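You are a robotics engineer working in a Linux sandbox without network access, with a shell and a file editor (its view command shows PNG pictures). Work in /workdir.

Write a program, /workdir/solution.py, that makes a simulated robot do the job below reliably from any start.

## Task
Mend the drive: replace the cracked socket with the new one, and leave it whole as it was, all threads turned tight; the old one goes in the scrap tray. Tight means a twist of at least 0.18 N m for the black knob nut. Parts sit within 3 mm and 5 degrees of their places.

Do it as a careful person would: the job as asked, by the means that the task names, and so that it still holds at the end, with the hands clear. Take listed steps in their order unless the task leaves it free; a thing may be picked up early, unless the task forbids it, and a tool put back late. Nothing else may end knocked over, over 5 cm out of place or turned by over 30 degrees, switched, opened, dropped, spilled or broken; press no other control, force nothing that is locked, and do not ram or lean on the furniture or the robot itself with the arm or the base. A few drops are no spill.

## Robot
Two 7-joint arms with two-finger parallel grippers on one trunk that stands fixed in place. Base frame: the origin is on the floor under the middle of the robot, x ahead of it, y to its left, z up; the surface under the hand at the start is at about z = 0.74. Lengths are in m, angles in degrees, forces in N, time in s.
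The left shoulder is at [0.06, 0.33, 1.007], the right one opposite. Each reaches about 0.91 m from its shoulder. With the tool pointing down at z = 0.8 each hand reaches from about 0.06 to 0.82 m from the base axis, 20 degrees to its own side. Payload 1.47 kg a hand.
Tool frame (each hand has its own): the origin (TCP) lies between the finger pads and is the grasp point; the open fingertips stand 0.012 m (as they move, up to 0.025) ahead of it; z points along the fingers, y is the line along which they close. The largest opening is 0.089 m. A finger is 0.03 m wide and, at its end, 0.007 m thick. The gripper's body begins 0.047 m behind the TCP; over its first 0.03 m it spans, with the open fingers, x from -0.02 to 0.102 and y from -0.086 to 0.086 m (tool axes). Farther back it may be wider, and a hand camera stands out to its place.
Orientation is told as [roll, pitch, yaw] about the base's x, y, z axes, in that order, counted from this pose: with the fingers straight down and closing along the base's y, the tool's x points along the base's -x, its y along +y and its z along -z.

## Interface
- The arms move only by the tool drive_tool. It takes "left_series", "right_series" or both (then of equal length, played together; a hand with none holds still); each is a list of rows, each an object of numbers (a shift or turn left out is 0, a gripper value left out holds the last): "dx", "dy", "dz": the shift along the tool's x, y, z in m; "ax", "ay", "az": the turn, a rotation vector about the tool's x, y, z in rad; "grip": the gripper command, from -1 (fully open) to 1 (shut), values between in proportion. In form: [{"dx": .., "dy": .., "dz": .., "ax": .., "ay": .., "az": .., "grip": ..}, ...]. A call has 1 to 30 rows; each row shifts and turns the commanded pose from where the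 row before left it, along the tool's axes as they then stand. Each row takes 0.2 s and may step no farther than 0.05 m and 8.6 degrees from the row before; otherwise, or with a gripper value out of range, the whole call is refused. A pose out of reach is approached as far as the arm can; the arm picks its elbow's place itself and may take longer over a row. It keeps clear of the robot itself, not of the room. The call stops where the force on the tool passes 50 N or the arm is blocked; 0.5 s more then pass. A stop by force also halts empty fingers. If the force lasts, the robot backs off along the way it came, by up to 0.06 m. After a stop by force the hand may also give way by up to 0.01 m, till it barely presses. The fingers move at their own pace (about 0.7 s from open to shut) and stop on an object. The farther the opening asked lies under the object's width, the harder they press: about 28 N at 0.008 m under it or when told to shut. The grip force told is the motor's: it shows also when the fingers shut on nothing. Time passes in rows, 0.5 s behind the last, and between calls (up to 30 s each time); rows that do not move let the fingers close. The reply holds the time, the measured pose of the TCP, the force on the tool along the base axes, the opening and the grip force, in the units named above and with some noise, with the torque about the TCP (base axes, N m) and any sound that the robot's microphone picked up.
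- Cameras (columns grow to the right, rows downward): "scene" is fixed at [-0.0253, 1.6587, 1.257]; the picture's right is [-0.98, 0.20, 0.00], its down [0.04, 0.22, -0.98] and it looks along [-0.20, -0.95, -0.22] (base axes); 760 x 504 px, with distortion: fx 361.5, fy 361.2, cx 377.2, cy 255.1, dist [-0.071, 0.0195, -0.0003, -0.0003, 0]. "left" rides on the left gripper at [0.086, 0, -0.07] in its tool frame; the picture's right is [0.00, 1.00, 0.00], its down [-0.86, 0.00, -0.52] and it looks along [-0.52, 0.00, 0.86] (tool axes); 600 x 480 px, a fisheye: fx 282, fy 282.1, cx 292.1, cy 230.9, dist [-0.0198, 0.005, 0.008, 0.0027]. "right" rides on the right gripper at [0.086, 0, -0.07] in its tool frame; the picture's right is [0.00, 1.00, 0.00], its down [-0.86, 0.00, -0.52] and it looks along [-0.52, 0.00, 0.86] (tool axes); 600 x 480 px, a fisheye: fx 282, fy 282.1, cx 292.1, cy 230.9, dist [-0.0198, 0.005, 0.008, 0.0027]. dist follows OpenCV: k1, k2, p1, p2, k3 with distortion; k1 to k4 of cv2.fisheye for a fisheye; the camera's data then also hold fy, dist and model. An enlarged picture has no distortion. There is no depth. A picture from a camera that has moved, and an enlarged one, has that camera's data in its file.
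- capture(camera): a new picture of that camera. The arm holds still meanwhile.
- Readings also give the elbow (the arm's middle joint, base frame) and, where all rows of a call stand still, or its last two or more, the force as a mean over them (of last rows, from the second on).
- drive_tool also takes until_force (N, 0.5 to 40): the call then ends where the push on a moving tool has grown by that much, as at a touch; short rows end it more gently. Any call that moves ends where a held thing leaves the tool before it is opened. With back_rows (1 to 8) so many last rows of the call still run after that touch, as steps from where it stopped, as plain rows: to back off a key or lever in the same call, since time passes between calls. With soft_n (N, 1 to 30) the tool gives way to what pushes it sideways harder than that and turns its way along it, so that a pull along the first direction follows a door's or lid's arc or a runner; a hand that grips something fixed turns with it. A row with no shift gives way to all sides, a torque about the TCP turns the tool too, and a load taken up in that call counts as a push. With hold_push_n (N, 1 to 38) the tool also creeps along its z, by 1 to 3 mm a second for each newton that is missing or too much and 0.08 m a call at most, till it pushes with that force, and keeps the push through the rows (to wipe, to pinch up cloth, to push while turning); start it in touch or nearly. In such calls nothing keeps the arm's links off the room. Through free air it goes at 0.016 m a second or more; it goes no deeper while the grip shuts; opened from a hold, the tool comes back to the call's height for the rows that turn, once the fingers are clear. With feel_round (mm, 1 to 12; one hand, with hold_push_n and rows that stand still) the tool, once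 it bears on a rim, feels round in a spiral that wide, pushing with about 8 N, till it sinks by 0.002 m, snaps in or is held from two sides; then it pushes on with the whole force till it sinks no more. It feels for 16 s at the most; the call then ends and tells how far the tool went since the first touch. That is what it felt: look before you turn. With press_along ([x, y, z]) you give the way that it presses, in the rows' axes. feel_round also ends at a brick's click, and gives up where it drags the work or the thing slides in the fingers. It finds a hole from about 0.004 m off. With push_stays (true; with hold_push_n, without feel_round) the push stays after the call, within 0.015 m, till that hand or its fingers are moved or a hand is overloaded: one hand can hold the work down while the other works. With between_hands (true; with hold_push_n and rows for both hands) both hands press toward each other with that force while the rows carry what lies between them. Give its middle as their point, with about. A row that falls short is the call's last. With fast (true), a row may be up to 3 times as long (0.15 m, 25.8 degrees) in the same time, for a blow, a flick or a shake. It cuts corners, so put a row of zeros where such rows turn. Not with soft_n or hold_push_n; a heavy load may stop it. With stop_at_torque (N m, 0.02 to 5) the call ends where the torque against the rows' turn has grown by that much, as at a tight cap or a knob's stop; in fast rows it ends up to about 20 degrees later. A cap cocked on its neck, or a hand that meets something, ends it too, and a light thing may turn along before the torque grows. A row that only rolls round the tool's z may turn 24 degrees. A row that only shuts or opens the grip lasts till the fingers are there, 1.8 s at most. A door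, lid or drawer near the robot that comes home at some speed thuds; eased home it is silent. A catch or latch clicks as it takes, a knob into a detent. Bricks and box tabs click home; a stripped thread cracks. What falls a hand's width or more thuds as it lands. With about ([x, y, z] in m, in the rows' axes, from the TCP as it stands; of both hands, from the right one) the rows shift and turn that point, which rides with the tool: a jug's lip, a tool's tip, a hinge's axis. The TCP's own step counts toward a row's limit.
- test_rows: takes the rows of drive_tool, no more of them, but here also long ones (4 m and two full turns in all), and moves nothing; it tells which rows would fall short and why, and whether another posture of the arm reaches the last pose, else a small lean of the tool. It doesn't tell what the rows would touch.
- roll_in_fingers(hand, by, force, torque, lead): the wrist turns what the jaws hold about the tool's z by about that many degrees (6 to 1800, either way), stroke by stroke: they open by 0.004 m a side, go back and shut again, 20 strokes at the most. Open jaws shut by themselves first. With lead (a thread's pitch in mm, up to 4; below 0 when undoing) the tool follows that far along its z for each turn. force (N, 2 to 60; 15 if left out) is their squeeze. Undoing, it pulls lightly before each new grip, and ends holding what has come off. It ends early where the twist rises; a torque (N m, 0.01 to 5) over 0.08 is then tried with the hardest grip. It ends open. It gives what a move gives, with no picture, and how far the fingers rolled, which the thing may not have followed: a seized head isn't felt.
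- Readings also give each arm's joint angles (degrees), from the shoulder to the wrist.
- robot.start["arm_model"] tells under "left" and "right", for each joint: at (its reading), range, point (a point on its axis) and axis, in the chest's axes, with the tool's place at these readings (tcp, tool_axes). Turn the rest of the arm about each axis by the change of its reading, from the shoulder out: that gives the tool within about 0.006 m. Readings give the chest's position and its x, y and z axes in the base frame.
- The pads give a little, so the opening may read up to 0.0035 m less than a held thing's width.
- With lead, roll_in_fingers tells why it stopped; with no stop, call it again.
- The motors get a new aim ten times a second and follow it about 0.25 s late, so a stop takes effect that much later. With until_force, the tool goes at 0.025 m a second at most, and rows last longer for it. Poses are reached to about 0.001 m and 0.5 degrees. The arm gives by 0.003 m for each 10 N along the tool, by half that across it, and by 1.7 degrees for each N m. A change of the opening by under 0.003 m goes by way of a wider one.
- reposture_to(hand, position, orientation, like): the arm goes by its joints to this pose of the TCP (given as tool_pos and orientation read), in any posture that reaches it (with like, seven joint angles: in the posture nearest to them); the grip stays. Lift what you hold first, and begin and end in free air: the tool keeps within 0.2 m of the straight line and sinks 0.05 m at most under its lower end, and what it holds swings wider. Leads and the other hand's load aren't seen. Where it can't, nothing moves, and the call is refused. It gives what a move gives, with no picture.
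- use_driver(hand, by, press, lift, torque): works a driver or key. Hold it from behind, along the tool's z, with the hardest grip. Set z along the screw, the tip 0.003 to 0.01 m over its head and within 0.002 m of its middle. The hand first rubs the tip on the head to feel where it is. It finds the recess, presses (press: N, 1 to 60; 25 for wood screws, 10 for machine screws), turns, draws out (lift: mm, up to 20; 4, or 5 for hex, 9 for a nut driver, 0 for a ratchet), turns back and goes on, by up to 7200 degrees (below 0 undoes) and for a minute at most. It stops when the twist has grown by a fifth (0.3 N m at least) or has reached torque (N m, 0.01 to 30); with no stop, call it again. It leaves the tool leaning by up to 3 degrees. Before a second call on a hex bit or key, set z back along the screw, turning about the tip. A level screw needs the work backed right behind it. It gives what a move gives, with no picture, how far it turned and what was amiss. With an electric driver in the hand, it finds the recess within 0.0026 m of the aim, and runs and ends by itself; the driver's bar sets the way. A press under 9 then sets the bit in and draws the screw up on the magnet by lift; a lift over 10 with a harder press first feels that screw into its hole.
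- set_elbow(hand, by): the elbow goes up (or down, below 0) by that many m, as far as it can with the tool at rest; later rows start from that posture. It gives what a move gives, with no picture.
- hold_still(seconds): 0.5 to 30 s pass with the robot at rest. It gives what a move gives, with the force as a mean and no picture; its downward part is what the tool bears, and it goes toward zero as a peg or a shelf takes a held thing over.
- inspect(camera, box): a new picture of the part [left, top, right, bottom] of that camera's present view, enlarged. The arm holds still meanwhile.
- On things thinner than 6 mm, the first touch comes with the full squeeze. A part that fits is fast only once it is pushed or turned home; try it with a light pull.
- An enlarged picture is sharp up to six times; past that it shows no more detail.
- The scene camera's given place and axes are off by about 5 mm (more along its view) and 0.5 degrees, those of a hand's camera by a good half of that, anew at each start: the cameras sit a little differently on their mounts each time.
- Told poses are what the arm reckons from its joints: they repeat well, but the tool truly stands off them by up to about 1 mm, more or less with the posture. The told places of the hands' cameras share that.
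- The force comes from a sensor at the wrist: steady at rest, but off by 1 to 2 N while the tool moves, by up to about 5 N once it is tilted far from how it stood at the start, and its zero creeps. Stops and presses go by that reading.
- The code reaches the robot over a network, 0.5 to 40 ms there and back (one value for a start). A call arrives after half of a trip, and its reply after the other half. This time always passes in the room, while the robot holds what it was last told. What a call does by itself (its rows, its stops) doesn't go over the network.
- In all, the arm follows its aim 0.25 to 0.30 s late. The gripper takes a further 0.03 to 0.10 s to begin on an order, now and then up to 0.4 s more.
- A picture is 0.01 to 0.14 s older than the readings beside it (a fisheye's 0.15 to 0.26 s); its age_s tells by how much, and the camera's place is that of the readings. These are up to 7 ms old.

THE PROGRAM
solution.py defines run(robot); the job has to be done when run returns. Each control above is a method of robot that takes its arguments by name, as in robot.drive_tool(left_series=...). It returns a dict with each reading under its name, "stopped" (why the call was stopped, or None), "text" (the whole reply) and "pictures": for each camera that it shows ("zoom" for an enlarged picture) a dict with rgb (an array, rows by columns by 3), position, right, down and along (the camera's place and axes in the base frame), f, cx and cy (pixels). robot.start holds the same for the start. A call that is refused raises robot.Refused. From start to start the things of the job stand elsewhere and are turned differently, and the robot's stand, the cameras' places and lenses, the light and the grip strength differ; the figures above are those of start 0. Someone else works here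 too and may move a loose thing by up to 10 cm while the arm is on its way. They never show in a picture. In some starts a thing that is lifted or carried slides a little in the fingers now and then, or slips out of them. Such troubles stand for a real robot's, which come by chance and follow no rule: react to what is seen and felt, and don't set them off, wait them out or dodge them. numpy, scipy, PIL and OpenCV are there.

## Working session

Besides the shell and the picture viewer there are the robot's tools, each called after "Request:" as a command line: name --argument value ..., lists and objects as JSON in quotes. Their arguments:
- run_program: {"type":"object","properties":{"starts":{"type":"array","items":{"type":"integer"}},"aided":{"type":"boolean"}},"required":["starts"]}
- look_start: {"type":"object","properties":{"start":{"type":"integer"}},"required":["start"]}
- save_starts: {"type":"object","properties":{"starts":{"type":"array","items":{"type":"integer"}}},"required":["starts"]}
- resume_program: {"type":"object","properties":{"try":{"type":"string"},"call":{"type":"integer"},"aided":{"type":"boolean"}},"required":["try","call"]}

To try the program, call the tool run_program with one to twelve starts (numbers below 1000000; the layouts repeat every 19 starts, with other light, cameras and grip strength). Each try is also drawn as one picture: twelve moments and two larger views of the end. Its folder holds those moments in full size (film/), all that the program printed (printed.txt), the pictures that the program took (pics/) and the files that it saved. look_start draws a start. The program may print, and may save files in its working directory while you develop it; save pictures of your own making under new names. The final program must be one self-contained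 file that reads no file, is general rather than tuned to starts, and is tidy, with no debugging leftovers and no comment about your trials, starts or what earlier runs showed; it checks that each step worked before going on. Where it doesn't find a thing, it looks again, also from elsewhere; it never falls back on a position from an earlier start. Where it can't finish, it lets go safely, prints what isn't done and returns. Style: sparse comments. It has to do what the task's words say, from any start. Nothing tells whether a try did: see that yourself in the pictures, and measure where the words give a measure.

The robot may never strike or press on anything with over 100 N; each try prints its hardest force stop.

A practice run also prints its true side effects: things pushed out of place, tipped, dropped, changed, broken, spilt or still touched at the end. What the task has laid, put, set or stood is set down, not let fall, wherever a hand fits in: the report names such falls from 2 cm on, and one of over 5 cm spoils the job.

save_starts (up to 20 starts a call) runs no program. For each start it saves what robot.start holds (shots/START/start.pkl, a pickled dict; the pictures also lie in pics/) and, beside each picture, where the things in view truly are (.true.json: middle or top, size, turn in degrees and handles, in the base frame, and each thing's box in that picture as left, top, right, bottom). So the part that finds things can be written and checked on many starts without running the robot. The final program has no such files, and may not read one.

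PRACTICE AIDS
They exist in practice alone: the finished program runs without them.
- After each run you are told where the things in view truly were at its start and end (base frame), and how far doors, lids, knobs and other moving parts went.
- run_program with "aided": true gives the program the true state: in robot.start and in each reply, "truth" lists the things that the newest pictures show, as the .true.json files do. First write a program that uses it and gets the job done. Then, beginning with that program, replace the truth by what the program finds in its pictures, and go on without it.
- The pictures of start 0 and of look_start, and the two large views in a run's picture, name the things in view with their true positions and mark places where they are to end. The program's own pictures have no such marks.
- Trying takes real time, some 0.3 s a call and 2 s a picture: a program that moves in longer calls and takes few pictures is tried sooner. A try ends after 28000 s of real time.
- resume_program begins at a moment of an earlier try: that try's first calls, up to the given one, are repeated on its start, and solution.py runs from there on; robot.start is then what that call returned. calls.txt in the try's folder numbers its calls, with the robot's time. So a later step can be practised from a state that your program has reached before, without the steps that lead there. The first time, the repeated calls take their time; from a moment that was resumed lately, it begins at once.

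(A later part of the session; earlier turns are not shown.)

```bash
cd /workdir && cat src/i_job.py
```

```text
# ---------------------------------------------------------------- the job

LOOK_DISTANCE = 0.07
PITCH, TIGHT = 1 * MM, 0.3


class Strokes:
    """Turns a nut on its stud, stroke by stroke; angles count anticlockwise from above."""

    def __init__(self, arm, nut, opening):
        """The fingers are round the nut, whose pose is given in the base frame."""
        self.arm, self.start, self.opening, self.turned = arm, arm.pose, opening, 0.0
        self.nut = inv(self.start) @ nut
        straight = lean_of(self.start) < 2
        self.axis = -UP if straight else self.nut[:3, 2]
        self.stroke, self.step = (180, 22.5) if straight else (90, 8.2)
        self.about = apply(self.nut, 0.014 * UP)

    def winding(self, degrees, step=90):
        count = max(1, int(np.ceil(abs(degrees) / min(step, self.step))))
        return [row(np.r_[0, 0, 0, self.axis * np.radians(degrees / count)])] * count

    def rising(self, height):
        return [row(np.r_[self.axis * height, 0, 0, 0])]

    def play(self, rows, **options):
        return self.arm.drive(rows, about=self.about.tolist(), **options)

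    def wind(self, way):
        """One stroke, giving way to the stud. Tells whether it ran freely."""
        if way > 0:
            return self.play([grip_row(0)] + self.winding(self.stroke) + [STILL] * 2, soft_n=1)
        return self.play([grip_row(0)] + self.winding(-self.stroke, 12) + [STILL] * 2, soft_n=1, stop_at_torque=0.1)

    def holds_on(self):
        """Pull lightly. Tells whether the thread holds the nut; if not, it stays lifted."""
        height = self.arm.pose[2, 3]
        self.play(self.rising(0.004) + [STILL] * 2)
        if self.arm.pose[2, 3] - height > 0.0018:
            return False
        self.play(self.rising(-0.004))
        return True

    def swung(self, way):
        angle = way * yaw_of(self.arm.pose @ inv(self.start))
        return way * ((angle + 60) % 360 - 60)

    def regrip(self, way):
        """Open and go back to the start of the stroke, at the height that the nut has reached."""
        angle = self.swung(way)
        self.turned += angle
        self.play([grip_row(self.opening)] + self.winding(-angle) + self.rising(PITCH * angle / 360) + [STILL])
        self.arm.settle(raised(self.start, PITCH * self.turned / 360))

    def twist(self):
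        return self.arm.read("moment")[2] - np.cross(self.arm.pose[:3, :3] @ self.about, self.arm.read("wrist_force"))[2]

    def tighten(self):
        """Turn on in small steps. Tells whether the twist has reached the tight value."""
        idle = self.twist()
        self.arm.grip(0)
        for _ in range(20):
            self.play(self.winding(-3))
            if self.twist() - idle > TIGHT:
                return True
        return False


class Job(Scene):
    def steps(self):
        yield "find the drive, the new socket and the scrap tray", self.survey
        for part in self.covers:
            yield f"take off the {part.name}", partial(self.carry, part, None, None)
        yield "put the cracked socket in the scrap tray", partial(self.carry, self.old, self.tray_places, self.scrap)
        for part in [self.new] + self.covers[::-1]:
            yield f"fit the {part.name}", partial(self.carry, part, self.seat_places, self.install)

    # Planning

    def clear(self, tool, opening, part, on_drive):
        hand = hand_shape(round(opening / MM), True)
        margins = {self.drive: -0.001 if on_drive else 0.0015, self.tray: 0.006}
        wrist = raised(backed(tool, WRIST_BACK), WRIST_ASIDE)[:3, 3]
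        return self.bench.headroom(apply(tool, hand.skin)) > 0.0005 and all(
            gap(body.shape, body.T, hand, tool) > margins.get(body, 0.003) and body.shape.distance(apply(inv(body.T), wrist)) > 0.07
            for body in self.bodies(part))

    def stations(self, part, T, tool, way):
        """The tool's poses for working on the part at T; on a stud they span a stroke that way round."""
        stroke = 0 if not part.threaded else 180 if lean_of(T @ tool) < 2 else 90
        return [T @ flat(0, 0, 0, angle) @ tool for angle in np.linspace(0, way * stroke, 3 if way * stroke else 1)]

    def deliveries(self, arm, part, hold, places):
        """The places to which this hold can bring the part, easiest first, each as (strain, place, the tool's poses)."""
        to_seat, options = places == self.seat_places, []
        for T in places(part):
            if lean_of(T @ hold.tool) < (22 if to_seat else 33):
                tools = self.stations(part, T, hold.tool, -to_seat)
                options.append((max(arm.strain(tool, not part.held) for tool in tools), T, tools))
        return sorted((option for option in options if option[0] < np.inf), key=lambda option: option[0])

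    def best_place(self, arm, part, hold, places):
        return next((T for _, T, tools in self.deliveries(arm, part, hold, places)[:12]
                     if all(self.clear(tool, hold.opening, part, places == self.seat_places) for tool in tools)), None)

    def plan(self, part, places=None, way=1):
        """An arm and a hold that take the part to one of the places or, without any, to the bench."""
        seated, options = self.seated(part), []
        for hold, arm in product(part.holds(), self.arms):
            tools = self.stations(part, part.T, hold.tool, way * seated)
            cost = hold.cost + max(map(arm.strain, tools)) + 100 * (arm is not self.main)
            if cost < np.inf and places:
                cost += min((strain for strain, *_ in self.deliveries(arm, part, hold, places)), default=np.inf)
            elif cost < np.inf and not seated:
                cost += 3 * part.attitude(hold.tool, hold.opening)[0]
            options.append((cost, arm, hold, tools))
        for cost, arm, hold, tools in sorted(options, key=lambda option: option[0]):
            if (cost < np.inf and gap(part.shape, np.eye(4), hand_shape(round(hold.opening / MM), True), hold.tool) > 0
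                    and all(self.clear(tool, hold.opening, part, seated) for tool in tools + [backed(tools[0], 0.03)])
                    and (not places or self.best_place(arm, part, hold, places) is not None)):
                return arm, hold
        return None

    def seat_places(self, part):
        seat = levelled(self.drive.T @ part.seat)
        return [seat @ flat(0, 0, 0, yaw) for yaw in (range(0, 360, 20) if part.threaded else [0])]

    def tray_places(self, part):
        down = -(self.holder(part).pose @ part.T if part.held else part.T)[2, :3]
        rest = part.shape.resting(min(part.rests(), key=lambda R: angle_between(-R[2], down)))
        rest = shifted(rest, -apply(rest, part.shape.middle) * [1, 1, 0])
        return [flat(*self.tray.T[:2, 3], BENCH + 0.004, yaw_of(self.tray.T) + yaw) @ rest for yaw in range(0, 360, 15)]

    def holder(self, part):
        return next(arm for arm in self.arms if arm.load is part)

    def parking_place(self, arm, places):
        """A bare place on the bench for the load: near by, and such that it can go on from there to the places."""
        part, tool, bench = arm.load, inv(arm.load.T), self.bench
        rest = part.attitude(tool, arm.hold.opening)[1]
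        tall, tipped = np.ptp(apply(rest, part.shape.corners)[:, 2]) > 0.06, lean_of(rest @ tool) > TIPPED
        room = bench.room([(body, (0.11 if tall else 0.03) if body in (self.new, self.tray) else 0.0) for body in self.bodies(part)])
        spots = np.stack(np.meshgrid(bench.XS[::3], bench.YS[::3]), -1).reshape(-1, 2)
        taker = self.nearest_arm(self.tray.T[:3, 3]) if places == self.tray_places else self.main
        for user in (arm, taker):
            spots = spots[np.abs(np.linalg.norm(spots - user.shoulder[:2], axis=1) - 0.47) < 0.2]
        here, options = arm.pose @ part.T, []
        for swing in range(-180, 180, 15 if tipped else 30):
            T = flat(0, 0, BENCH, yaw_of(here @ inv(rest)) + swing) @ rest
            free = room[bench.cells(spots[:, None] + apply(T, part.shape.skin[::5])[:, :2])].min(1)
            costs = (np.linalg.norm(spots - here[:2, 3], axis=1) + abs(swing) / 1500 - 8 * np.minimum(free, 0.08 if tipped else 0.055)
                     - 2 * np.minimum(bench.edge[bench.cells(spots)], 0.12))
            usable = ((costs[k], shifted(T, (*spots[k], 0))) for k in np.argsort(costs)[:400] if free[k] > 0.015)
            strained = ((cost, arm.strain(T @ tool), T) for cost, T in usable)
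            options += islice(((cost + strain / 400, T) for cost, strain, T in strained if strain < (76 if tipped else 68)), 0, 40, 4)
        feasible = (T for _, T in sorted(options, key=lambda option: option[0]) if self.clear(T @ tool, arm.hold.opening, part, False))
        first = None
        for T in islice(feasible, 25):
            if not places or tilt_of(T) > 3 or self.plan(part.placed(T), places):
                return T
            first = T if first is None else first
        if first is None:
            raise Trouble(f"there is no room on the bench for the {part.name}")
        return first

    def slides(self, part):
        """The shifts by which a part can slide to where a hand could grip it, shortest first."""
        def gaps(shift):
            T = shifted(part.T, shift)
            room = [gap(part.shape, T, body.shape, body.T) for body in self.bodies(part)]
            return np.array(room + [self.bench.headroom(apply(T, part.shape.skin)) + 0.003])

        least = np.minimum(gaps(0), 0.002) - 0.002
        for distance, heading in product((0.025, 0.05, 0.08), range(0, 360, 20)):
            shift = turn(UP, heading) @ X * distance
            if (all((gaps(share * shift) > least).all() for share in (1, 0.7, 0.4, 0.2))
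                    and self.plan(part.placed(shifted(part.T, 0.7 * shift))) and self.plan(part.placed(shifted(part.T, shift)))):
                yield shift

    def presses(self, part):
        """The ways to put the shut fingertips on top of a part, as (arm, pose)."""
        inside = apply(part.T, part.shape.filling)
        middle, skin = inside.mean(0), apply(part.T, part.shape.skin)
        spots = [middle] + [(middle + 2 * point) / 3 for point in inside[:4]]
        leans = [np.eye(3)] + [turn(turn(UP, heading) @ X, lean) for lean in (17, 33) for heading in range(0, 360, 45)]
        for lean, spot, yaw in product(leans, spots, range(0, 360, 15)):
            top = skin[np.hypot(*(skin - spot)[:, :2].T) < 0.016, 2].max(initial=spot[2])
            R = lean @ turn(UP, yaw) @ DOWN
            lowest_edge = np.r_[-np.array([0.015, 0.007]) * np.sign(R[2, :2].round(1)), tip_reach(0)]
            tool = pose(np.r_[spot[:2], top] - R @ lowest_edge, R)
            yield from ((arm, tool) for arm in self.arms if self.can_press(arm, tool, part))

    def can_press(self, arm, tool, part):
        return arm.strain(tool) < 80 and self.clear(tool, 0.001, part, False)

    # Handling

    def carry(self, part, places, deliver):
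        """Deliver a part to one of the places, or without any to the bench, whatever befalls it on the way."""
        if part.fixed:
            self.set_fixed(part, False)
        upset = False
        for _ in range(14):
            try:
                if upset:
                    self.recover(places)
                upset = False
                for body in (self.drive, self.tray):
                    if body.lost:
                        self.hunt(body, 0.2, 0.3)
                if part.lost and not self.locate(part):
                    break
                if not places and self.on_bench(part):
                    return
                arm, hold = (places and self.plan(part, places)) or self.plan(part) or (None, None)
                if arm is None and part is self.old and self.over(self.tray, part, -0.015):
                    return
                if arm is None:
                    self.drag(part)
                    continue
                self.pick(arm, part, hold)
                place = self.best_place(arm, part, hold._replace(tool=inv(part.T)), places) if places else None
                if place is not None:
                    return deliver(arm, part, place)
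                self.park(arm, places)
            except (Trouble, self.robot.Refused) as trouble:
                print(f"{part.name}: {trouble}")
                upset = True
        raise Trouble(f"the {part.name} could not be moved")

    def recover(self, places=None):
        """After a mishap: put down what is still held, and draw the hands back."""
        for arm in self.arms:
            if arm.load:
                arm.feel(arm.within_reach(raised(arm.pose, 0.015)), force=15)
                self.park(arm, places)
            elif arm.pose[2, 3] < TRAVEL_HEIGHT - 0.02:
                if arm.read("grip_force") > 3:
                    arm.grip(arm.width + 0.009)
                with suppress(Trouble):
                    arm.move(arm.within_reach(backed(arm.pose, 0.03)), pace=0.015)
                arm.move(*arm.way_up(arm.pose, TRAVEL_HEIGHT))

    def drag(self, part):
        """Put the fingertips on a part that no hand can grip, and slide it out into the open."""
        part.lost = True
        ways = list(islice(self.presses(part), 40))
        for shift in self.slides(part) if ways else ():
            for arm, tool in ways:
                if self.can_press(arm, shifted(tool, shift), part):
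                    self.call_up(arm)
                    arm.travel(arm.within_reach(raised(tool, 0.04)))
                    arm.grip(0.003)
                    if not arm.feel(raised(tool, -0.004), force=3):
                        rows = [STILL] * 4 + rows_through(arm.pose, [shifted(arm.pose, shift)], 0.004)
                        arm.drive(rows, hold_push_n=5, press_along=(-arm.pose[2, :3]).tolist())
                    part.T = shifted(part.T, shift)
                    return
        raise Trouble("no hand can get at it")

    def reach_for(self, arm, part, hold):
        """Bring the open fingers round a part, looking on the way and again on arrival."""
        self.call_up(arm)
        arm.travel(arm.within_reach(backed(part.T @ hold.tool, LOOK_DISTANCE)))
        arm.grip(hold.opening)
        self.measure_part(arm, part)
        before, target = part.T, part.T @ hold.tool
        if not arm.feel(arm.within_reach(backed(target, 0.035)), target):
            part.lost = True
            raise Trouble("the fingers met something on the way to it")
        self.measure(arm, {part: ON_DRIVE}, part.corners(), (3, 1.5, 1))
        self.confirm(part, before, 0.4, 0.004)
        part.T = shifted(before, (part.T[:3, 3] - before[:3, 3]) * [1, 1, 0])
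        arm.settle(part.T @ hold.tool)

    def pick(self, arm, part, hold):
        self.reach_for(arm, part, hold)
        seated = self.seated(part)
        if seated and part.threaded:
            self.unscrew(arm, part, hold)
        arm.grip(0)
        if abs(arm.width - hold.width) > 0.006:
            part.lost = True
            raise Trouble("the fingers missed it")
        arm.take(part, hold)
        start = arm.pose
        if not arm.feel(arm.within_reach(raised(start, 0.01 + (part.guided if seated else 0.005))), force=15):
            arm.feel(start, force=15)
            self.release(arm, lost=True)
            raise Trouble("it does not come loose")
        if not self.measure_held(arm):
            raise Trouble("it does not sit in the fingers as it should")

    def unscrew(self, arm, nut, hold):
        strokes = Strokes(arm, nut.T, hold.opening)
        while strokes.turned < 9 * 360:
            strokes.wind(1)
            if not strokes.holds_on():
                nut.T = arm.pose @ strokes.nut
                return
            strokes.regrip(1)
            nut.T = raised(nut.T, PITCH * strokes.stroke / 360)
        raise Trouble("it does not come off its thread")

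    def convey(self, arm, target):
        """Carry the load, just clear of all that is in the way, until it hovers over the target."""
        if max(lean_of(arm.pose), lean_of(target)) > TIPPED:
            return arm.hover(target)
        skyline = self.bench.skyline(self.bodies(arm.load))
        points = np.vstack([hand_shape(round(arm.width / MM), True).skin, apply(arm.load.T, arm.load.shape.skin)])
        poses = arm.crossing(target)
        needed = [T[2, 3] + (skyline[self.bench.cells(apply(T, points))] - apply(T, points)[:, 2]).max() for T in poses]
        heights = [min(max(needed[max(0, k - 1):k + 2]), BENCH + 0.29) for k in range(len(poses))]
        poses = [arm.within_reach(raised(T, height - T[2, 3])) for T, height in zip(poses, heights)]
        arm.move(*arm.way_up(arm.pose, heights[0]), *poses[1:], pace=0.04)

    def lower(self, arm, target):
        """Come down on the target from wherever the hand hovers. Tells whether the way was free."""
        return arm.feel(*arm.way_up(target, arm.pose[2, 3])[::-1], target)

    def release(self, arm, lost=False):
        part, tool = arm.load, arm.pose
        arm.leave(lost)
        arm.grip(arm.hold.opening)
        arm.move(*(arm.within_reach(backed(tool, distance)) for distance in (0.025, LOOK_DISTANCE)), pace=0.015)

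    def set_down(self, arm, place, seen=True):
        """Lower the load until it stands, and let go. A load that is tipped is let go just over the bench."""
        part = arm.load
        target, tipped = place @ inv(part.T), lean_of(place @ inv(part.T)) > TIPPED
        if not self.lower(arm, raised(target, 0.005)):
            if arm.pose[2, 3] - target[2, 3] > (0.012 if seen else 0.05):
                self.bench.bare &= ~self.bench.under(apply(place, part.shape.corners))
                raise Trouble("something is in the way where it is to be put down")
        elif arm.feel(raised(target, -0.001 if tipped else -0.02), force=3, pace=0.002) and not tipped:
            raise Trouble("it found nothing to stand on")
        self.release(arm, lost=not seen or min(angle_between(R[2], place[2, :3]) for R in part.rests()) > 5)

    def park(self, arm, places):
        part = arm.load
        place = self.parking_place(arm, places)
        self.convey(arm, place @ inv(part.T))
        self.set_down(arm, place, self.measure_held(arm))
        if not part.lost:
            self.measure_part(arm, part)

    def scrap(self, arm, part, place):
        before = self.tray.T
        self.convey(arm, place @ inv(part.T))
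        seen = self.measure_held(arm, [self.tray.corners()], {self.tray: ON_BENCH})
        self.confirm(self.tray, before, 0.3, 0.01)
        self.set_down(arm, shifted(place, (self.tray.T[:3, 3] - before[:3, 3]) * [1, 1, 0]), seen)
        before = self.tray.T
        self.measure(arm, {self.tray: ON_BENCH, part: ANYHOW}, self.tray.corners())
        self.confirm(self.tray, before, 0.3, 0.01)
        self.confirm(part, part.T, 0.3, 1)
        part.lost = False

    def install(self, arm, part, place):
        seat = inv(levelled(self.drive.T)) @ place

        def aim(height):
            return raised(levelled(self.drive.T) @ seat, height) @ inv(part.T)

        def sight():
            before = self.drive.T
            seen = self.measure_held(arm, [apply(before @ seat @ inv(part.T), part.corners(1.3))], {self.drive: ON_BENCH})
            self.confirm(self.drive, before, 0.45, 0.02)
            if not seen or arm.strain(aim(0), False) == np.inf or not self.clear(aim(0), arm.width, part, True):
                raise Trouble("it has slid in the fingers")

        self.convey(arm, aim(0))
        sight()
        for attempt in range(4):
            if not self.lower(arm, aim(part.guided + 0.004)):
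                raise Trouble("something is in the way of its seat")
            sight()
            arm.settle(aim(part.guided + 0.003))
            if self.start_thread(arm, aim(part.guided - 0.004)) if part.threaded else self.push_home(arm, aim(0), attempt > 0):
                break
            arm.feel(raised(arm.pose, aim(part.guided + 0.004)[2, 3] - arm.pose[2, 3]), force=15)
        else:
            raise Trouble("it does not go in")
        self.release(arm)
        self.measure_part(arm, part)
        if part.threaded:
            self.screw_down(part)
        off = inv(self.drive.T @ part.seat) @ part.T
        if np.hypot(*off[:2, 3]) > 0.0025 or abs(off[2, 3]) > 0.0025 or (abs(yaw_of(off)) > 3 and not part.threaded):
            raise Trouble("it does not sit right")
        self.set_fixed(part, True)

    def push_home(self, arm, home, search):
        arm.feel(raised(home, -0.004), force=8, pace=0.002)
        if search and arm.pose[2, 3] - home[2, 3] > 0.003:
            arm.drive([STILL] * 3, hold_push_n=10, feel_round=2.5, press_along=(-arm.pose[2, :3]).tolist())
        if arm.pose[2, 3] - home[2, 3] > 0.004:
            return False
        arm.feel(raised(arm.pose, -0.008), force=12, pace=0.001)
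        return arm.pose[2, 3] - home[2, 3] < 0.0027

    def start_thread(self, arm, on_stud):
        """Set the held nut on its stud and turn it until the thread holds it."""
        strokes = Strokes(arm, arm.pose @ arm.load.T, arm.hold.opening)
        arm.feel(on_stud, force=3, pace=0.001)
        for _ in range(3):
            strokes.play(strokes.rising(-0.001) + strokes.winding(-strokes.stroke, 12) + strokes.rising(0.002), stop_at_torque=0.1)
            if strokes.holds_on():
                return True
            strokes.play(strokes.winding(-strokes.swung(-1)) + strokes.rising(-0.005))
        return False

    def screw_down(self, nut):
        arm, hold = self.plan(nut, way=-1) or (None, None)
        if arm is None:
            raise Trouble("no hand can turn it")
        self.reach_for(arm, nut, hold)
        strokes, high = Strokes(arm, nut.T, hold.opening), nut.T
        while strokes.turned > -9 * 360:
            free = strokes.wind(-1)
            strokes.regrip(-1)
            nut.T = raised(high, PITCH * strokes.turned / 360)
            if not free:
                if strokes.tighten():
                    arm.take(nut, hold)
                    self.release(arm)
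                    return self.measure_part(arm, nut)
                strokes.regrip(-1)
        raise Trouble("it does not turn tight")


def run(robot):
    job = Job(robot)
    steps = list(job.steps())
    for done, (name, step) in enumerate(steps):
        try:
            step()
        except (Trouble, robot.Refused) as trouble:
            print(f"Stopped: {trouble}. Not done: " + "; ".join(name for name, _ in steps[done:]) + ".")
            break
    else:
        print("The drive is mended.")
    for _ in range(4):
        try:
            job.recover()
            for arm in job.arms:
                arm.rest()
            return
        except (Trouble, robot.Refused) as trouble:
            print(f"Clearing the hands: {trouble}")
```

```bash
cd /workdir && cat src/f_arm.py src/g_parts.py
```

```text
# ---------------------------------------------------------------- arms

UPPER_ARM, FOREARM, FOREARM_CRANK, WRIST_BACK, WRIST_ASIDE = 0.298, 0.351, 12.75, 0.247, 0.076
FULL_OPENING = 0.089
TRAVEL_HEIGHT = BENCH + 0.24
TIPPED = 35
STILL = {}


def row(twist):
    """The row that moves the tool by a twist, told in its own frame."""
    return {key: float(value) for key, value in zip(("dx", "dy", "dz", "ax", "ay", "az"), np.round(twist, 7)) if value}


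def grip_row(opening):
    return {"grip": float(np.clip(1 - 2 * opening / FULL_OPENING, -1, 1))}


def rows_through(start, waypoints, pace):
    rows = []
    for end in waypoints:
        distance, angle = apart(start, end)
        count = max(1, int(np.ceil(max(distance / pace, angle / min(8.4, 600 * pace)))))
        poses = [nudged(start, twist_between(start, end) * k / count) for k in range(count + 1)]
        rows += [row(twist_between(np.eye(4), inv(a) @ b)) for a, b in zip(poses, poses[1:])]
        start = end
    return rows


def lean_of(tool):
    return angle_between(tool[:3, 2], -UP)


class Arm:
    def __init__(self, robot, side, readings):
        self.robot, self.side, self.readings = robot, side, readings
        self.sign = 1 if side == "left" else -1
        chest = pose(readings["chest position"], np.array(readings["chest axes"]).T)
        self.shoulder = apply(chest, robot.start["arm_model"][side]["point"][1])
        self.mount, self.calibrated = np.zeros(6), False
        self.load = self.hold = None
        self.wide = View(robot.start["pictures"][side], self.pose, self.width, self.mount)

    def read(self, name):
        return np.array(self.readings[f"{self.side}_{name}"], float)

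    @property
    def pose(self):
        return pose(self.read("tool_pos"), Rotation.from_euler("xyz", self.read("orientation"), degrees=True).as_matrix() @ DOWN)

    @property
    def width(self):
        return float(self.read("grip_width"))

    def take(self, part, hold):
        self.load, self.hold = part, hold
        part.held, part.T = True, inv(self.pose) @ part.T

    def leave(self, lost=False):
        part, self.load = self.load, None
        part.held, part.lost, part.T = False, lost, self.pose @ part.T

    # Reach

    def slack(self, T):
        """How much farther the arm could stretch with the tool at T."""
        inward = self.shoulder - (T[:3, 3] - WRIST_BACK * T[:3, 2])
        aside = unit(inward - (inward @ T[:3, 2]) * T[:3, 2])
        return UPPER_ARM + FOREARM - np.linalg.norm(inward - WRIST_ASIDE * aside)

    def bearing(self, T):
        x, y, _ = T[:3, 3] - WRIST_BACK * T[:3, 2] - self.shoulder
        return np.degrees(np.arctan2(y, x))

    def wrist(self, T):
        """The last three joints' turns, if the elbow is up in the plane of the arm."""
        z = T[:3, 2]
        forearm = back = T[:3, 3] - WRIST_BACK * z - self.shoulder
        for _ in range(2):
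            aside = unit(forearm - (forearm @ z) * z)
            x, y, rise = back - WRIST_ASIDE * aside
            reach, hinge = np.linalg.norm([x, y, rise]), unit(np.array([-y, x, 0]))
            droop = np.degrees(np.arccos(min(1, (FOREARM ** 2 + reach ** 2 - UPPER_ARM ** 2) / (2 * FOREARM * reach))))
            forearm = turn(hinge, droop + FOREARM_CRANK) @ [x, y, rise] / reach
        aside = forearm - (forearm @ z) * z
        return angle_round(forearm, np.cross(forearm, z), hinge), angle_between(forearm, z), angle_round(z, T[:3, 0], aside)

    def roll(self, T):
        """The last joint's turn from the middle of its range, anticlockwise from above."""
        return self.wrist(T)[2]

    def strain(self, T, reserve=True):
        """How awkward a pose is; infinite if it is out of reach."""
        slack = self.slack(T)
        if not 0.005 + 0.007 * reserve <= slack <= 0.42:
            return np.inf
        twist, bend, roll = np.abs(self.wrist(T))
        return np.inf if twist > 125 or bend < 15 or roll > 166 - 14 * reserve else roll / 2 + 1500 * max(0, 0.03 - slack)

    def within_reach(self, T):
        inward = unit((self.shoulder - T[:3, 3]) * [1, 1, 0])
        for _ in range(200):
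            if self.slack(T) >= 0.01:
                break
            T = shifted(T, 0.002 * inward)
        return T

    def way_up(self, T, height):
        """Poses from T up to a height, drawn in toward the shoulder where the reach ends."""
        rise = max(0.0, height - T[2, 3])
        return [self.within_reach(raised(T, z)) for z in np.linspace(0, rise, 2 + int(rise / 0.044))[1:]]

    def upright(self, position, roll):
        T = pose(position, DOWN)
        return pose(position, turn(UP, roll + 180 + self.bearing(T)) @ DOWN)

    def crossing(self, target):
        """Poses on the straight way to the target, turning the way round that the last joint allows."""
        start = self.pose
        swing = self.roll(target) + self.bearing(target) - self.roll(start) - self.bearing(start)
        tipping = Rotation.from_matrix(turn(UP, -swing) @ target[:3, :3] @ start[:3, :3].T).as_rotvec()
        shift = target[:3, 3] - start[:3, 3]
        count = 2 + int(max(np.linalg.norm(shift) / 0.03, (abs(swing) + np.degrees(np.linalg.norm(tipping))) / 8))
        return [pose(start[:3, 3] + s * shift, turn(UP, s * swing) @ Rotation.from_rotvec(s * tipping).as_matrix() @ start[:3, :3])
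                for s in np.linspace(0, 1, count)]

    # Moving

    def call(self, control, **arguments):
        self.readings.update(control(**arguments))
        if self.load and ("left the tool" in self.readings["text"] or self.width < 0.004):
            self.leave(lost=True)
            raise Trouble("it slipped out of the fingers")

    def check_arrival(self, T):
        distance, angle = apart(self.pose, T)
        if distance > 0.009 or angle > 6:
            raise Trouble(f"the {self.side} hand fell short of its aim")

    def drive(self, rows, **options):
        """Play the rows. Tells whether they ran to their end, without a stop by force or torque."""
        for first in range(0, len(rows), 30):
            self.call(self.robot.drive_tool, **{f"{self.side}_series": rows[first:first + 30]}, **options)
            stopped = self.readings["stopped"]
            if stopped and ("left the tool" in stopped or not options.keys() & {"until_force", "stop_at_torque", "feel_round"}):
                raise Trouble(f"the {self.side} hand was {stopped}")
            if stopped:
                return False
        return True

    def move(self, *waypoints, pace=0.045):
        self.drive(rows_through(self.pose, waypoints, pace) + [STILL])
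        self.check_arrival(waypoints[-1])

    def feel(self, *waypoints, force=5.0, pace=0.005):
        """Move slowly and stop at a touch. Tells whether the way was free."""
        free = self.drive(rows_through(self.pose, waypoints, pace) + [STILL], until_force=force)
        if free:
            self.check_arrival(waypoints[-1])
        return free

    def settle(self, T):
        distance, angle = apart(self.pose, T)
        if distance > 0.9 * MM or angle > 0.8:
            self.move(T, pace=0.005)

    def grip(self, opening):
        self.drive([grip_row(opening)])

    def travel(self, target):
        """Take the empty hand to the target, over the top of everything on the bench."""
        distance, angle = apart(self.pose, target)
        if distance < 0.03 and angle < 25 and abs(self.roll(self.pose) - self.roll(target)) < 30:
            return self.move(target, pace=0.02)
        self.hover(target)
        self.move(*self.way_up(target, TRAVEL_HEIGHT)[::-1], target)

    def hover(self, target):
        """Go up, and then by the joints to the pose over the target, with the elbow up in the plane of the arm."""
        if self.pose[2, 3] < TRAVEL_HEIGHT - 0.01:
            self.move(*self.way_up(self.pose, TRAVEL_HEIGHT))
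        T = self.way_up(target, TRAVEL_HEIGHT)[-1]
        twist, bend, roll = self.wrist(T)
        like = np.array([-self.sign * self.bearing(T), 15, 0, 115, self.sign * twist, bend, self.sign * roll])
        angles = Rotation.from_matrix(T[:3, :3] @ DOWN).as_euler("xyz", degrees=True)
        self.call(self.robot.reposture_to, hand=self.side, position=T[:3, 3].tolist(), orientation=angles.tolist(), like=like.tolist())
        self.check_arrival(T)

    def rest(self):
        place = self.upright(self.shoulder + [0.22, self.sign * 0.16, 0.09], 0)
        if apart(self.pose, place)[0] > 0.03:
            self.travel(place)

    def look(self, points=None):
        """A new picture: the whole view, or an enlarged one of these points."""
        time.sleep(0.25)
        if points is None:
            picture = self.robot.capture(camera=self.side)["pictures"][self.side]
        else:
            pixels = self.wide.project(apply(self.wide.tool @ inv(self.pose), points))
            size = np.array(self.wide.rgb.shape[1::-1])
            low, high = np.clip(pixels.min(0), 0, size), np.clip(pixels.max(0), 0, size)
            half = np.clip((high - low).max() / 2 + 15, 60, 190)
            centre = np.clip((low + high) / 2, half, size - half)
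            corners = [int(value) for value in (*(centre - half), *(centre + half))]
            picture = self.robot.inspect(camera=self.side, box=corners)["pictures"]["zoom"]
        return View(picture, self.pose, self.width, self.mount)


# ---------------------------------------------------------------- parts and the bench

# A place to grip a part, in millimetres in its frame; the fingers close along the axis.
Grip = namedtuple("Grip", "point axis width opening cost", defaults=[0])
# The tool's pose in the part's frame.
Hold = namedtuple("Hold", "tool width opening cost")
GRIP_DEPTH = 4.5 * MM
LEANS = (0, 5, -5, 9, -9, 13, -13, 19, -19, 30, -30)


class Part(Body):
    """A part of the drive. Its seat is given in the frame's axes; the last `guided` millimetres lead into it.

    Its axle is the line round which it may roll in the fingers.
    """

    def __init__(self, name, shape, seat, guided, grips, tints, folds=(1, 1), axle=UP, threaded=False):
        super().__init__(name, shape, np.eye(4), tints, folds)
        self.seat, self.guided, self.threaded = pose(np.array(seat) * MM), guided * MM, threaded
        self.grips, self.axle, self.fixed, self.offset = grips, axle, True, np.eye(4)

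    def placed(self, T):
        """A stand-in for the part, lying at T."""
        trial = copy(self)
        trial.held, trial.T = False, T
        return trial

    def holds(self):
        """The ways to take the part from above, as it lies."""
        lowest = self.corners()[:, 2].min()
        for grip, side, lean in product(self.grips, (1, -1), LEANS):
            y = side * self.T[:3, :3] @ grip.axis
            if abs(y[2]) < 0.72:
                z = unit(y * y[2] - UP)
                R = np.c_[np.cross(y, z), y, z] @ turn(Y, lean)
                tip = apply(self.T, np.array(grip.point) * MM) + z * GRIP_DEPTH
                tip[2] = max(tip[2], lowest + 0.002 + 0.0155 * abs(R[2, 0]))
                tool = backed(pose(tip, R), tip_reach(grip.width * MM))
                yield Hold(inv(self.T) @ tool, grip.width * MM, grip.opening * MM, grip.cost + 8 * lean_of(tool))

    def attitude(self, tool, opening):
        """How to put the part down with the tool so placed on it, as (cost, pose over the ground).

        It goes upright if the hand can lean far enough; else it is tipped to fall upright, or on a side.
        """
        approach, hand = tool[:3, 2], apply(tool, hand_shape(round(opening / MM), True).corners)
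        sides = [side * grip.axis for grip in self.grips if grip.axis[2] == 0 and grip.width < 55 for side in (1, -1)]
        options = []
        for (rank, goal), most in product([(0, -UP)] + [(1, side) for side in sides], (78, 64, 52, 30, 0)):
            lean = min(most, angle_between(approach, goal))
            down = turn(unit(np.cross(approach, goal)), lean) @ approach
            T, left = self.shape.resting(laying(down)), angle_between(down, goal)
            fall = max(0.0, 0.0015 - apply(T, hand)[:, 2].min())
            if fall < 0.019 and (lean < TIPPED or tool[:3, 0] @ down < 0.35):
                options.append((300 * rank + 500 * (left > 30) + 6 * min(left, 40) + 1e4 * fall + lean / 10, raised(T, fall)))
        return min(options, key=lambda option: option[0], default=(2000, self.shape.resting(laying(approach))))


def drive_parts():
    """The parts in the order in which they come off, and last the new socket."""
    nut = [Grip((0, 0, 14), turn(UP, angle) @ X, 29, 38) for angle in (22.5, 67.5, 112.5, 157.5)]
    nut.append(Grip((0, 0, 10), UP, 20, 34, 60))
    guard = [Grip((x, 0, 14.5), axis, width, width + 17, 2 * abs(x)) for x in (0, 45, -45) for axis, width in ((Y, 36.6), (UP, 28.6))]
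    spring = [Grip((0, 0, 6.8), Y, 11.5, 28), Grip((0, 0, 6.8), UP, 11.5, 28), Grip((0, 0, 6.8), X, 61, 73, 100)]
    motor = [Grip((0, 0, 91.5), Y, 52.5, 70)] + [Grip((0, 0, 60), turn(UP, angle) @ X, 48, 66, 60) for angle in range(0, 180, 20)]
    keeper = [Grip((0, y, 10.3), axis, width, width + 18, 8 * abs(y)) for y in (0, 24, -24) for axis, width in ((X, 22), (UP, 20))]
    keeper.append(Grip((0, 0, 10), Y, 68, 80, 100))
    socket = [Grip((0, 0, 12), X, 67, 77), Grip((18.5, 0, 10.5), Y, 21.6, 42, 60), Grip((18.5, 0, 9.8), UP, 19.5, 40, 60),
              Grip((-25.5, 0, 12), Y, 16, 30, 250)]
    return [Part("first knob nut", nut_shape(), (-105, 0, 123.7), 6.5, nut, "black grey", (1, 8), threaded=True),
            Part("second knob nut", nut_shape(), (105, 0, 123.7), 6.5, nut, "black grey", (1, 8), threaded=True),
            Part("guard", guard_shape(), (0, 0, 117.9), 12, guard, "grey", (1, 2)),
            Part("spring pack", spring_shape(), (27.5, -48.05, 117.6), 12, spring, "cream", (4, 2), axle=X),
            Part("motor", motor_shape(), (-42.2, 0, 12.4), 15, motor, "black grey"),
            Part("keeper", keeper_shape(), (47.85, 0, 96.8), 16, keeper, "blue", (2, 2)),
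            Part("cracked socket", socket_shape(), (29.3, 0, 76.4), 6, socket, "brown"),
            Part("new socket", socket_shape(), (29.3, 0, 76.4), 6, socket, "orange red")]


class BenchMap:
    """Where the bench is bare, and how tall the unknown things on it may be."""
    CELL = 0.005
    XS, YS = np.arange(0.1, 1.05, CELL), np.arange(-0.8, 0.9, CELL)

    def __init__(self, views, known):
        layers = np.array([layer([view], "other", self.XS, self.YS, BENCH, known) for view in views])
        covered = np.nansum(layers, axis=0) / np.where(np.isnan(layers).all(0), np.nan, np.isfinite(layers).sum(0))
        _, patches, sizes, _ = cv2.connectedComponentsWithStats((covered < 0.4).astype(np.uint8))
        areas = sizes[1:, cv2.CC_STAT_AREA]
        self.bare = np.isin(patches, 1 + np.flatnonzero(areas > 0.2 * areas.max()))
        on_bench = np.cumsum(self.bare, axis=0) > 0
        self.unknown, self.edge = ~self.bare & ~np.isnan(covered) & on_bench, self.inside(on_bench)
        self.heights = np.clip(2.5 * (self.inside(self.unknown) - 0.012), 0, 0.27)

    def inside(self, mask):
        return cv2.distanceTransform(mask.astype(np.uint8), cv2.DIST_L2, 5) * self.CELL

    def cells(self, points):
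        index = np.round((points[..., :2] - [self.XS[0], self.YS[0]]) / self.CELL).astype(int)
        return np.clip(index[..., 0], 0, len(self.XS) - 1), np.clip(index[..., 1], 0, len(self.YS) - 1)

    def under(self, points):
        outline = cv2.convexHull(np.c_[self.cells(points)[::-1]])
        return cv2.fillConvexPoly(np.zeros(self.bare.shape, np.uint8), outline, 1) > 0

    def headroom(self, points):
        return (points[:, 2] - BENCH - self.heights[self.cells(points)]).min()

    def room(self, margins):
        """For each cell, the distance to the nearest thing, with an extra margin round each of these bodies."""
        return np.min([self.inside(self.bare)] + [self.inside(~self.under(body.corners())) - margin for body, margin in margins], 0)

    def skyline(self, bodies):
        """For each cell, the height at which a thing passes safely over it."""
        tops = np.where(self.unknown, 0.05, 0.012)
        for corners in (apply(body.T, solid.corners) for body in bodies for solid in body.shape.solids):
            tops = np.maximum(tops, self.under(corners) * (corners[:, 2].max() - BENCH))
        return BENCH + np.maximum(self.heights, 0.018 + cv2.dilate(tops, cv2.getStructuringElement(cv2.MORPH_ELLIPSE, (9, 9))))
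```

```bash
cd /workdir && cat src/h_scene.py src/a_head.py src/c_parts.py
```

```text
# ---------------------------------------------------------------- what is where

ON_BENCH = spread((4, 4, 1), (0.3, 0.3, 5))
ON_DRIVE = spread(2, (1, 1, 3))
ANYHOW = spread(3, 5)
IN_HAND = spread((2, 0.7, 2), (0.7, 2, 1.5))


class Scene:
    """The things on the bench, and the looking that keeps track of them."""

    def __init__(self, robot):
        self.robot, readings = robot, dict(robot.start)
        self.arms = [Arm(robot, side, readings) for side in ("left", "right")]
        self.main = self.arms[0]
        self.parts = drive_parts()
        *self.covers, self.old, self.new = self.parts
        self.frame = frame_shape()
        self.drive = Body("drive", self.frame, flat(0.6, 0, BENCH), "dull")
        self.tray = Body("scrap tray", tray_shape(), flat(0.55, 0, BENCH), "red", (1, 2))
        self.new.T, self.new.lost, self.tray.lost = self.tray.T, True, True
        self.set_fixed(self.new, False)

    def set_fixed(self, part, fixed):
        """Count a part into the drive's shape, or let it be a body of its own."""
        if fixed:
            part.offset = inv(self.drive.T @ part.seat) @ part.T
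        elif not part.lost:
            part.T = self.drive.T @ part.seat @ part.offset
        part.fixed = fixed
        self.drive.shape = joined([(self.frame, np.eye(4))] + [(p.shape, p.seat @ p.offset) for p in self.parts if p.fixed])

    def bodies(self, but=None):
        return [body for body in [self.drive, self.tray] + [part for part in self.parts if not part.fixed]
                if body is not but and not body.lost]

    def seated(self, part):
        """Whether a part is on its seat or on the way into it."""
        off = inv(self.drive.T @ part.seat) @ part.T
        return np.hypot(*off[:2, 3]) < 0.005 and -0.004 < off[2, 3] < part.guided + 0.003 and tilt_of(off) < 8

    def over(self, body, part, margin=0.0):
        """Whether the part's middle is within the body's outline as seen from above."""
        middle, corners = apply(inv(body.T) @ part.T, part.shape.middle)[:2], body.shape.corners[:, :2]
        return (corners.min(0) - margin < middle).all() and (middle < corners.max(0) + margin).all()

    def on_bench(self, part):
        return part.corners()[:, 2].min() < BENCH + 0.004 and not any(self.over(body, part) for body in (self.drive, self.tray))

    def survey(self):
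        views = [arm.wide for arm in self.arms]
        self.hunt(self.drive, 0.4, 0.3, views)
        self.main = min(self.arms, key=lambda arm: np.linalg.norm(arm.shoulder - self.drive.T[:3, 3]))
        views += self.call_up(self.main)
        for body in (self.tray, self.new):
            self.hunt(body, 0.5, 0.25, views)
        self.bench = BenchMap(views, self.bodies())

    def make_way(self, arm):
        for other in self.arms:
            if other is not arm:
                other.rest()

    def call_up(self, arm):
        """Clear the way for an arm. The first time, find out how its camera sits, by views all round the drive."""
        self.make_way(arm)
        if arm.calibrated:
            return []
        views = []
        for roll, lean in ((-140, 0), (-50, -18), (40, 8), (135, -15)):
            R = arm.upright(self.drive.T[:3, 3], roll)[:3, :3] @ turn(Y, lean)
            aim = self.drive.T[:3, 3] + R @ (0.05, 0, -0.17)
            arm.travel(arm.within_reach(pose((*aim[:2], TRAVEL_HEIGHT + 0.02), R)))
            views.append(arm.look())
        for _ in range(2):
            self.drive.T = flat(*self.drive.T[:2, 3], BENCH, yaw_of(self.drive.T))
            fit(views, {self.drive: spread((8, 8, 0.1), (0.05, 0.05, 3))}, self.bodies(), (8, 5, 3, 2, 1), calibrate=True)
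            if self.drive.match > 0.5:
                arm.calibrated = True
                return views
            arm.mount[:] = 0
            self.hunt(self.drive, 0.15, 0.3, views[-1:])
        raise Trouble("the drive does not look as it should")

    def nearest_arm(self, point):
        return min(self.arms, key=lambda arm: np.linalg.norm(arm.shoulder - point) - 0.12 * arm.calibrated)

    def view_from(self, arm, point, height, roll, points=None):
        """A picture from beside and above a point."""
        if arm.width < 0.07:
            arm.grip(0.075)
        tool = arm.upright((*point[:2], height), roll)
        arm.travel(arm.within_reach(shifted(tool, 0.02 * tool[:3, 0])))
        return arm.look(points)

    def views_round(self, point, height, roll, points=None):
        arm = self.nearest_arm(point)
        self.call_up(arm)
        rolls = sorted((roll - 115, roll, roll + 115), reverse=bool(arm.roll(arm.pose) > 0))
        return [self.view_from(arm, point, height, roll, points) for roll in rolls]

    def hunt(self, body, radius, least, views=()):
        """Find a body that stands upright on the bench, in the given views or else in new ones from all round."""
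        centre, others = body.T[:3, 3], self.bodies(body)
        detours = [((0, 0), 100), ((0, -0.5), -100), ((0, 0.5), 100), ((0.4, -0.3), 0), ((-0.4, 0), -140)]
        while not (views and find(views, body, others, centre, radius, least)):
            if not detours:
                raise Trouble(f"the {body.name} is nowhere to be seen")
            offset, roll = detours.pop(0)
            spot = centre + radius * np.r_[offset, 0]
            arm = self.nearest_arm(spot)
            self.make_way(arm)
            views = [self.view_from(arm, spot, TRAVEL_HEIGHT + 0.04, roll)]
        body.lost = False

    def locate(self, part):
        """Find a part that has slipped or been moved, however it lies. Tells whether it was found."""
        before, others = part.T, self.bodies(part)
        for offset, roll in (((0, 0), 0), ((0, 0), 30), ((0, 0.3), 0), ((0, -0.3), 0), ((0.2, 0), -30)):
            centre = np.r_[before[:2, 3] + offset, BENCH + 0.03]
            views = self.views_round(centre, TRAVEL_HEIGHT + 0.04, roll)
            for spot in Search(views, part, others, self.bench, centre, 0.22).spots()[:2]:
                around = self.bench.under(spot + level(circle(0, 0, 0.09), 0))
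                height = max(self.bench.skyline(others)[around].max(), spot[2] + part.shape.radius + 0.04) + 0.03
                frame = spot + np.array(list(product((-1, 1), repeat=3))) * (part.shape.radius + 0.008)
                views = self.views_round(spot, min(height, TRAVEL_HEIGHT), roll, frame)
                if Search(views, part, others, self.bench, spot, max(0.02, part.shape.radius / 2)).settle():
                    part.T = min((part.T @ twin for twin in part.twins()), key=lambda T: apart(before, T)[1] + 4 * tilt_of(T))
                    part.lost = False
                    return True
        part.T = before
        return False

    def measure(self, arm, doubts, points, reaches=(5, 3, 1.5, 1)):
        view = arm.look(points)
        fit([view], doubts, self.bodies(), reaches)
        return view

    def confirm(self, body, before, least, within):
        if body.match < least or apart(before, body.T)[0] > within:
            body.T, body.lost = before, True
            raise Trouble(f"the {body.name} is not where it was")

    def measure_part(self, arm, part, within=0.008):
        """Look closely at a part that is not in the hand, and at the drive too if it sits there."""
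        before = part.T
        if self.seated(part):
            drive = self.drive.T
            view = arm.look(part.corners(1.4))
            if part.threaded:
                sweep([view], part, self.bodies(part), twists((0, 2, 1), (1, 2, 1), (5, 22, 3)), 0.5)
            fit([view], {self.drive: ON_BENCH, part: ON_DRIVE}, self.bodies(), (4, 2.5, 1.5, 1))
            self.confirm(self.drive, drive, 0.45, 0.02)
        else:
            self.measure(arm, {part: ON_BENCH if tilt_of(part.T) < 3 else ANYHOW}, part.corners())
        self.confirm(part, before, 0.4, within)
        if self.seated(part):
            part.T = levelled(part.T)
        elif tilt_of(part.T) < 3 and self.on_bench(part):
            part.T = flat(*part.T[:2, 3], BENCH, yaw_of(part.T))

    def measure_held(self, arm, beyond=(), doubts=None):
        """Find how the load sits in the fingers, in one picture with whatever else is to be measured."""
        part, pinch, random = arm.load, UP * (tip_reach(arm.width) - GRIP_DEPTH), np.random.default_rng(0)
        before, others, points = part.T, self.bodies(part), np.vstack([apply(arm.pose, part.corners()), *beyond])
        view = self.measure(arm, {part: IN_HAND, **(doubts or {})}, points, (3, 2, 1.2, 1))
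        results, part.T = [(part.match, part.T)], before
        slides = random.normal(0, spread((4.5, 0.4, 4.5), (0, 8, 0)), (12000, 6)) * random.random((12000, 1)) ** 0.5
        slides[::2, 3:] += random.normal(0, 0.35, (6000, 1)) * (before[:3, :3] @ part.axle)
        for part.T in sweep([view], part, others, slides, 1, pinch)[:16]:
            fit([view], {part: 2 * IN_HAND}, others, (2.5, 1.5, 1))
            slide = np.linalg.norm(apply(part.T @ inv(before), pinch) - pinch)
            results.append((part.match - 0.06 - 8 * slide, part.T))
        match, T = max(results, key=lambda result: result[0])
        part.T = T if match >= 0.4 else before
        return match >= 0.4
"""Mend the carriage drive: strip it, swap the cracked socket, and build it up again.

Poses are 4x4 matrices in metres. Shapes are given in millimetres, each part in its own frame.
"""
import time
from collections import namedtuple
from contextlib import suppress
from copy import copy
from functools import cached_property, lru_cache, partial
from itertools import islice, product

import cv2
import numpy as np
from scipy.spatial import ConvexHull
from scipy.spatial.transform import Rotation

MM = 0.001
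X, Y, UP = np.eye(3)
DOWN = np.diag([-1.0, 1.0, -1.0])
BENCH = 0.74


class Trouble(Exception):
    """A step that did not work out."""


def unit(vectors):
    return vectors / (np.linalg.norm(vectors, axis=-1, keepdims=True) + 1e-12)


def ramp(values, zero, one):
    return np.clip((values - zero) / (one - zero), 0, 1)


def turn(axis, degrees):
    return Rotation.from_rotvec(axis * np.radians(degrees)).as_matrix()


def angle_between(a, b):
    return np.degrees(np.arccos(np.clip(a @ b, -1, 1)))


def angle_round(axis, a, b):
    return np.degrees(np.arctan2(np.linalg.det([axis, a, b]), a @ b))


def laying(down):
    """A rotation that makes this direction point straight down."""
    axis = np.cross(UP, down)
    return turn(unit(axis) if axis @ axis > 1e-12 else X, angle_between(down, -UP))


def pose(position=(0, 0, 0), rotation=np.eye(3)):
    T = np.eye(4)
    T[:3, :3], T[:3, 3] = rotation, position
    return T


def flat(x, y, z, yaw=0.0):
    return pose((x, y, z), turn(UP, yaw))


def inv(T):
    return pose(-T[:3, :3].T @ T[:3, 3], T[:3, :3].T)


def apply(T, points):
    return np.asarray(points) @ T[:3, :3].T + T[:3, 3]


def shifted(T, shift):
    return pose(T[:3, 3] + shift, T[:3, :3])


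def raised(T, height):
    return shifted(T, UP * height)


def backed(T, distance):
    return shifted(T, -distance * T[:3, 2])


def nudged(T, twist):
    """T shifted and turned about its own origin, along the axes of its parent frame."""
    return pose(T[:3, 3] + twist[:3], Rotation.from_rotvec(twist[3:]).as_matrix() @ T[:3, :3])


def twist_between(A, B):
    return np.r_[B[:3, 3] - A[:3, 3], Rotation.from_matrix(B[:3, :3] @ A[:3, :3].T).as_rotvec()]


def apart(A, B):
    """Distance in metres and angle in degrees between two poses."""
    twist = twist_between(A, B)
    return np.linalg.norm(twist[:3]), np.degrees(np.linalg.norm(twist[3:]))


def yaw_of(T):
    return np.degrees(np.arctan2(T[1, 0] - T[0, 1], T[0, 0] + T[1, 1]))


def tilt_of(T):
    return angle_between(T[:3, 2], UP)


def levelled(T):
    return flat(*T[:3, 3], yaw_of(T))


def spread(shift_mm, turn_degrees):
    return np.r_[np.broadcast_to(shift_mm, 3) * MM, np.radians(np.broadcast_to(turn_degrees, 3))]


def frame_shape():
    solids = [box(-126.9, 126.9, -68, 54, 0, 12), box(-6.9, 77.9, -35.7, 35.7, 72.4, 75.8),
              box(43.1, 61.9, -58.1, -38.1, 12, 117), box(44, 62.5, -58.5, -37.5, 117.1, 122, drawn=False),
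              box(29.5, 66.5, -14.5, 14.5, 75.8, 81, drawn=False), box(-94, -21, -62, -42.5, 11, 12.1, drawn=False)]
    marks = [level(rectangle(-92.5, -22.3, -60.2, -44.1), 12), level(circle(-42.2, 0, 29), 20)]
    for side in (1, -1):
        solids += [box(-5, 77.8, side * 32.1, side * 35.7, 12, 72.4),
                   rod(48, side * 25, 6.5, 75.8, 96), rod(48, side * 25, 3, 96, 112.7),
                   prism(circle(side * 105, 0, 9, 6, 90), 12, 117.9), rod(side * 105, 0, 2.95, 117.9, 129.9)]
        marks += [level(circle(x, side * 46.1, 4.4, 12), 12.8) for x in (12.9, 93)]
    return Shape(solids, marks, 2.5)


def socket_shape():
    solids = [box(3.6, 33.4, -10.8, 10.8, 0, 19.5), rod(-25.5, 0, 8, 0, 23.55), box(-20, 3.6, -4.8, 4.8, 0, 11)]
    return Shape(solids, [level(circle(-25.5, 0, 5.7, 24), 23.55)], 1.5)


def keeper_shape():
    return Shape([box(-10.95, 10.95, -33.95, 33.95, 0, 20)], [level(circle(0, y, 3.65, 16), 20) for y in (25, -25)], 1.5)


def motor_shape():
    solids = [rod(0, 0, 24, 0, 79), rod(0, 0, 26.1, 79, 105.05), box(20, 55.6, -9.8, 9.8, 88.5, 104.8),
              box(36.05, 54, -56.9, -9.8, 103, 104.75), box(36.1, 38, -56.85, -39.1, 104.75, 116.75),
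              rod(0, 0, 7.25, 112, 113), rod(0, 0, 5.6, 113, 126.25), rod(0, 0, 7.25, 126.25, 127.25),
              rod(46, 0, 3.5, 73, 88.5), box(-30, -23, -6, 6, 30, 42, drawn=False)]
    return Shape(solids, [level(circle(x, y, 4.15, 12), 106.5) for x, y in ((18, 4), (-15, -9), (-18, 7))])


def spring_shape():
    coil = circle(0, 6.8, 5.75, 12)
    solids = [box(side * 23.55, side * 30.45, -6.8, 6.8, 0, 13.65) for side in (1, -1)]
    solids.append(Solid(np.c_[np.full(12, -23.55), coil], np.c_[np.full(12, 23.55), coil], drawn=False))
    return Shape(solids, spacing=1.0)


def guard_shape():
    solids = [box(-67.9, 67.9, -18.3, 18.3, 0, 28.6)]
    solids += [box(side * 67.9, side * 118, -13.85, 13.85, 1, 5.8) for side in (1, -1)]
    return Shape(solids, [level(circle(x, 0, 3.65, 16), 5.8) for x in (105, -105)], 2.5)


def nut_shape():
    lobe = np.array([(11.5, -3.5), (14.95, -1.5), (14.95, 1.5), (11.5, 3.5)])
    solids = [prism(np.vstack([lobe, -lobe]) @ turn(UP, angle)[:2, :2], 7, 20) for angle in (0, 45, 90, 135)]
    solids += [prism(circle(0, 0, 12, 16), 7, 20, drawn=False), rod(0, 0, 7, 0, 7)]
    return Shape(solids, [level(circle(0, 0, 3.35, 16), 20)], 1.2)


def tray_shape():
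    low, high = rectangle(-66, 66, -51, 51), rectangle(-70, 70, -55, 55)
    solids = [prism(low, 0, 4)]
    for side in ([0, 1], [1, 2], [2, 3], [3, 0]):
        rings = [np.vstack([ring[side], (ring - 2.5 * np.sign(ring))[side[::-1]]]) for ring in (low, high)]
        solids.append(Solid(level(rings[0], 0), level(rings[1], 25)))
    return Shape(solids, spacing=4)
```

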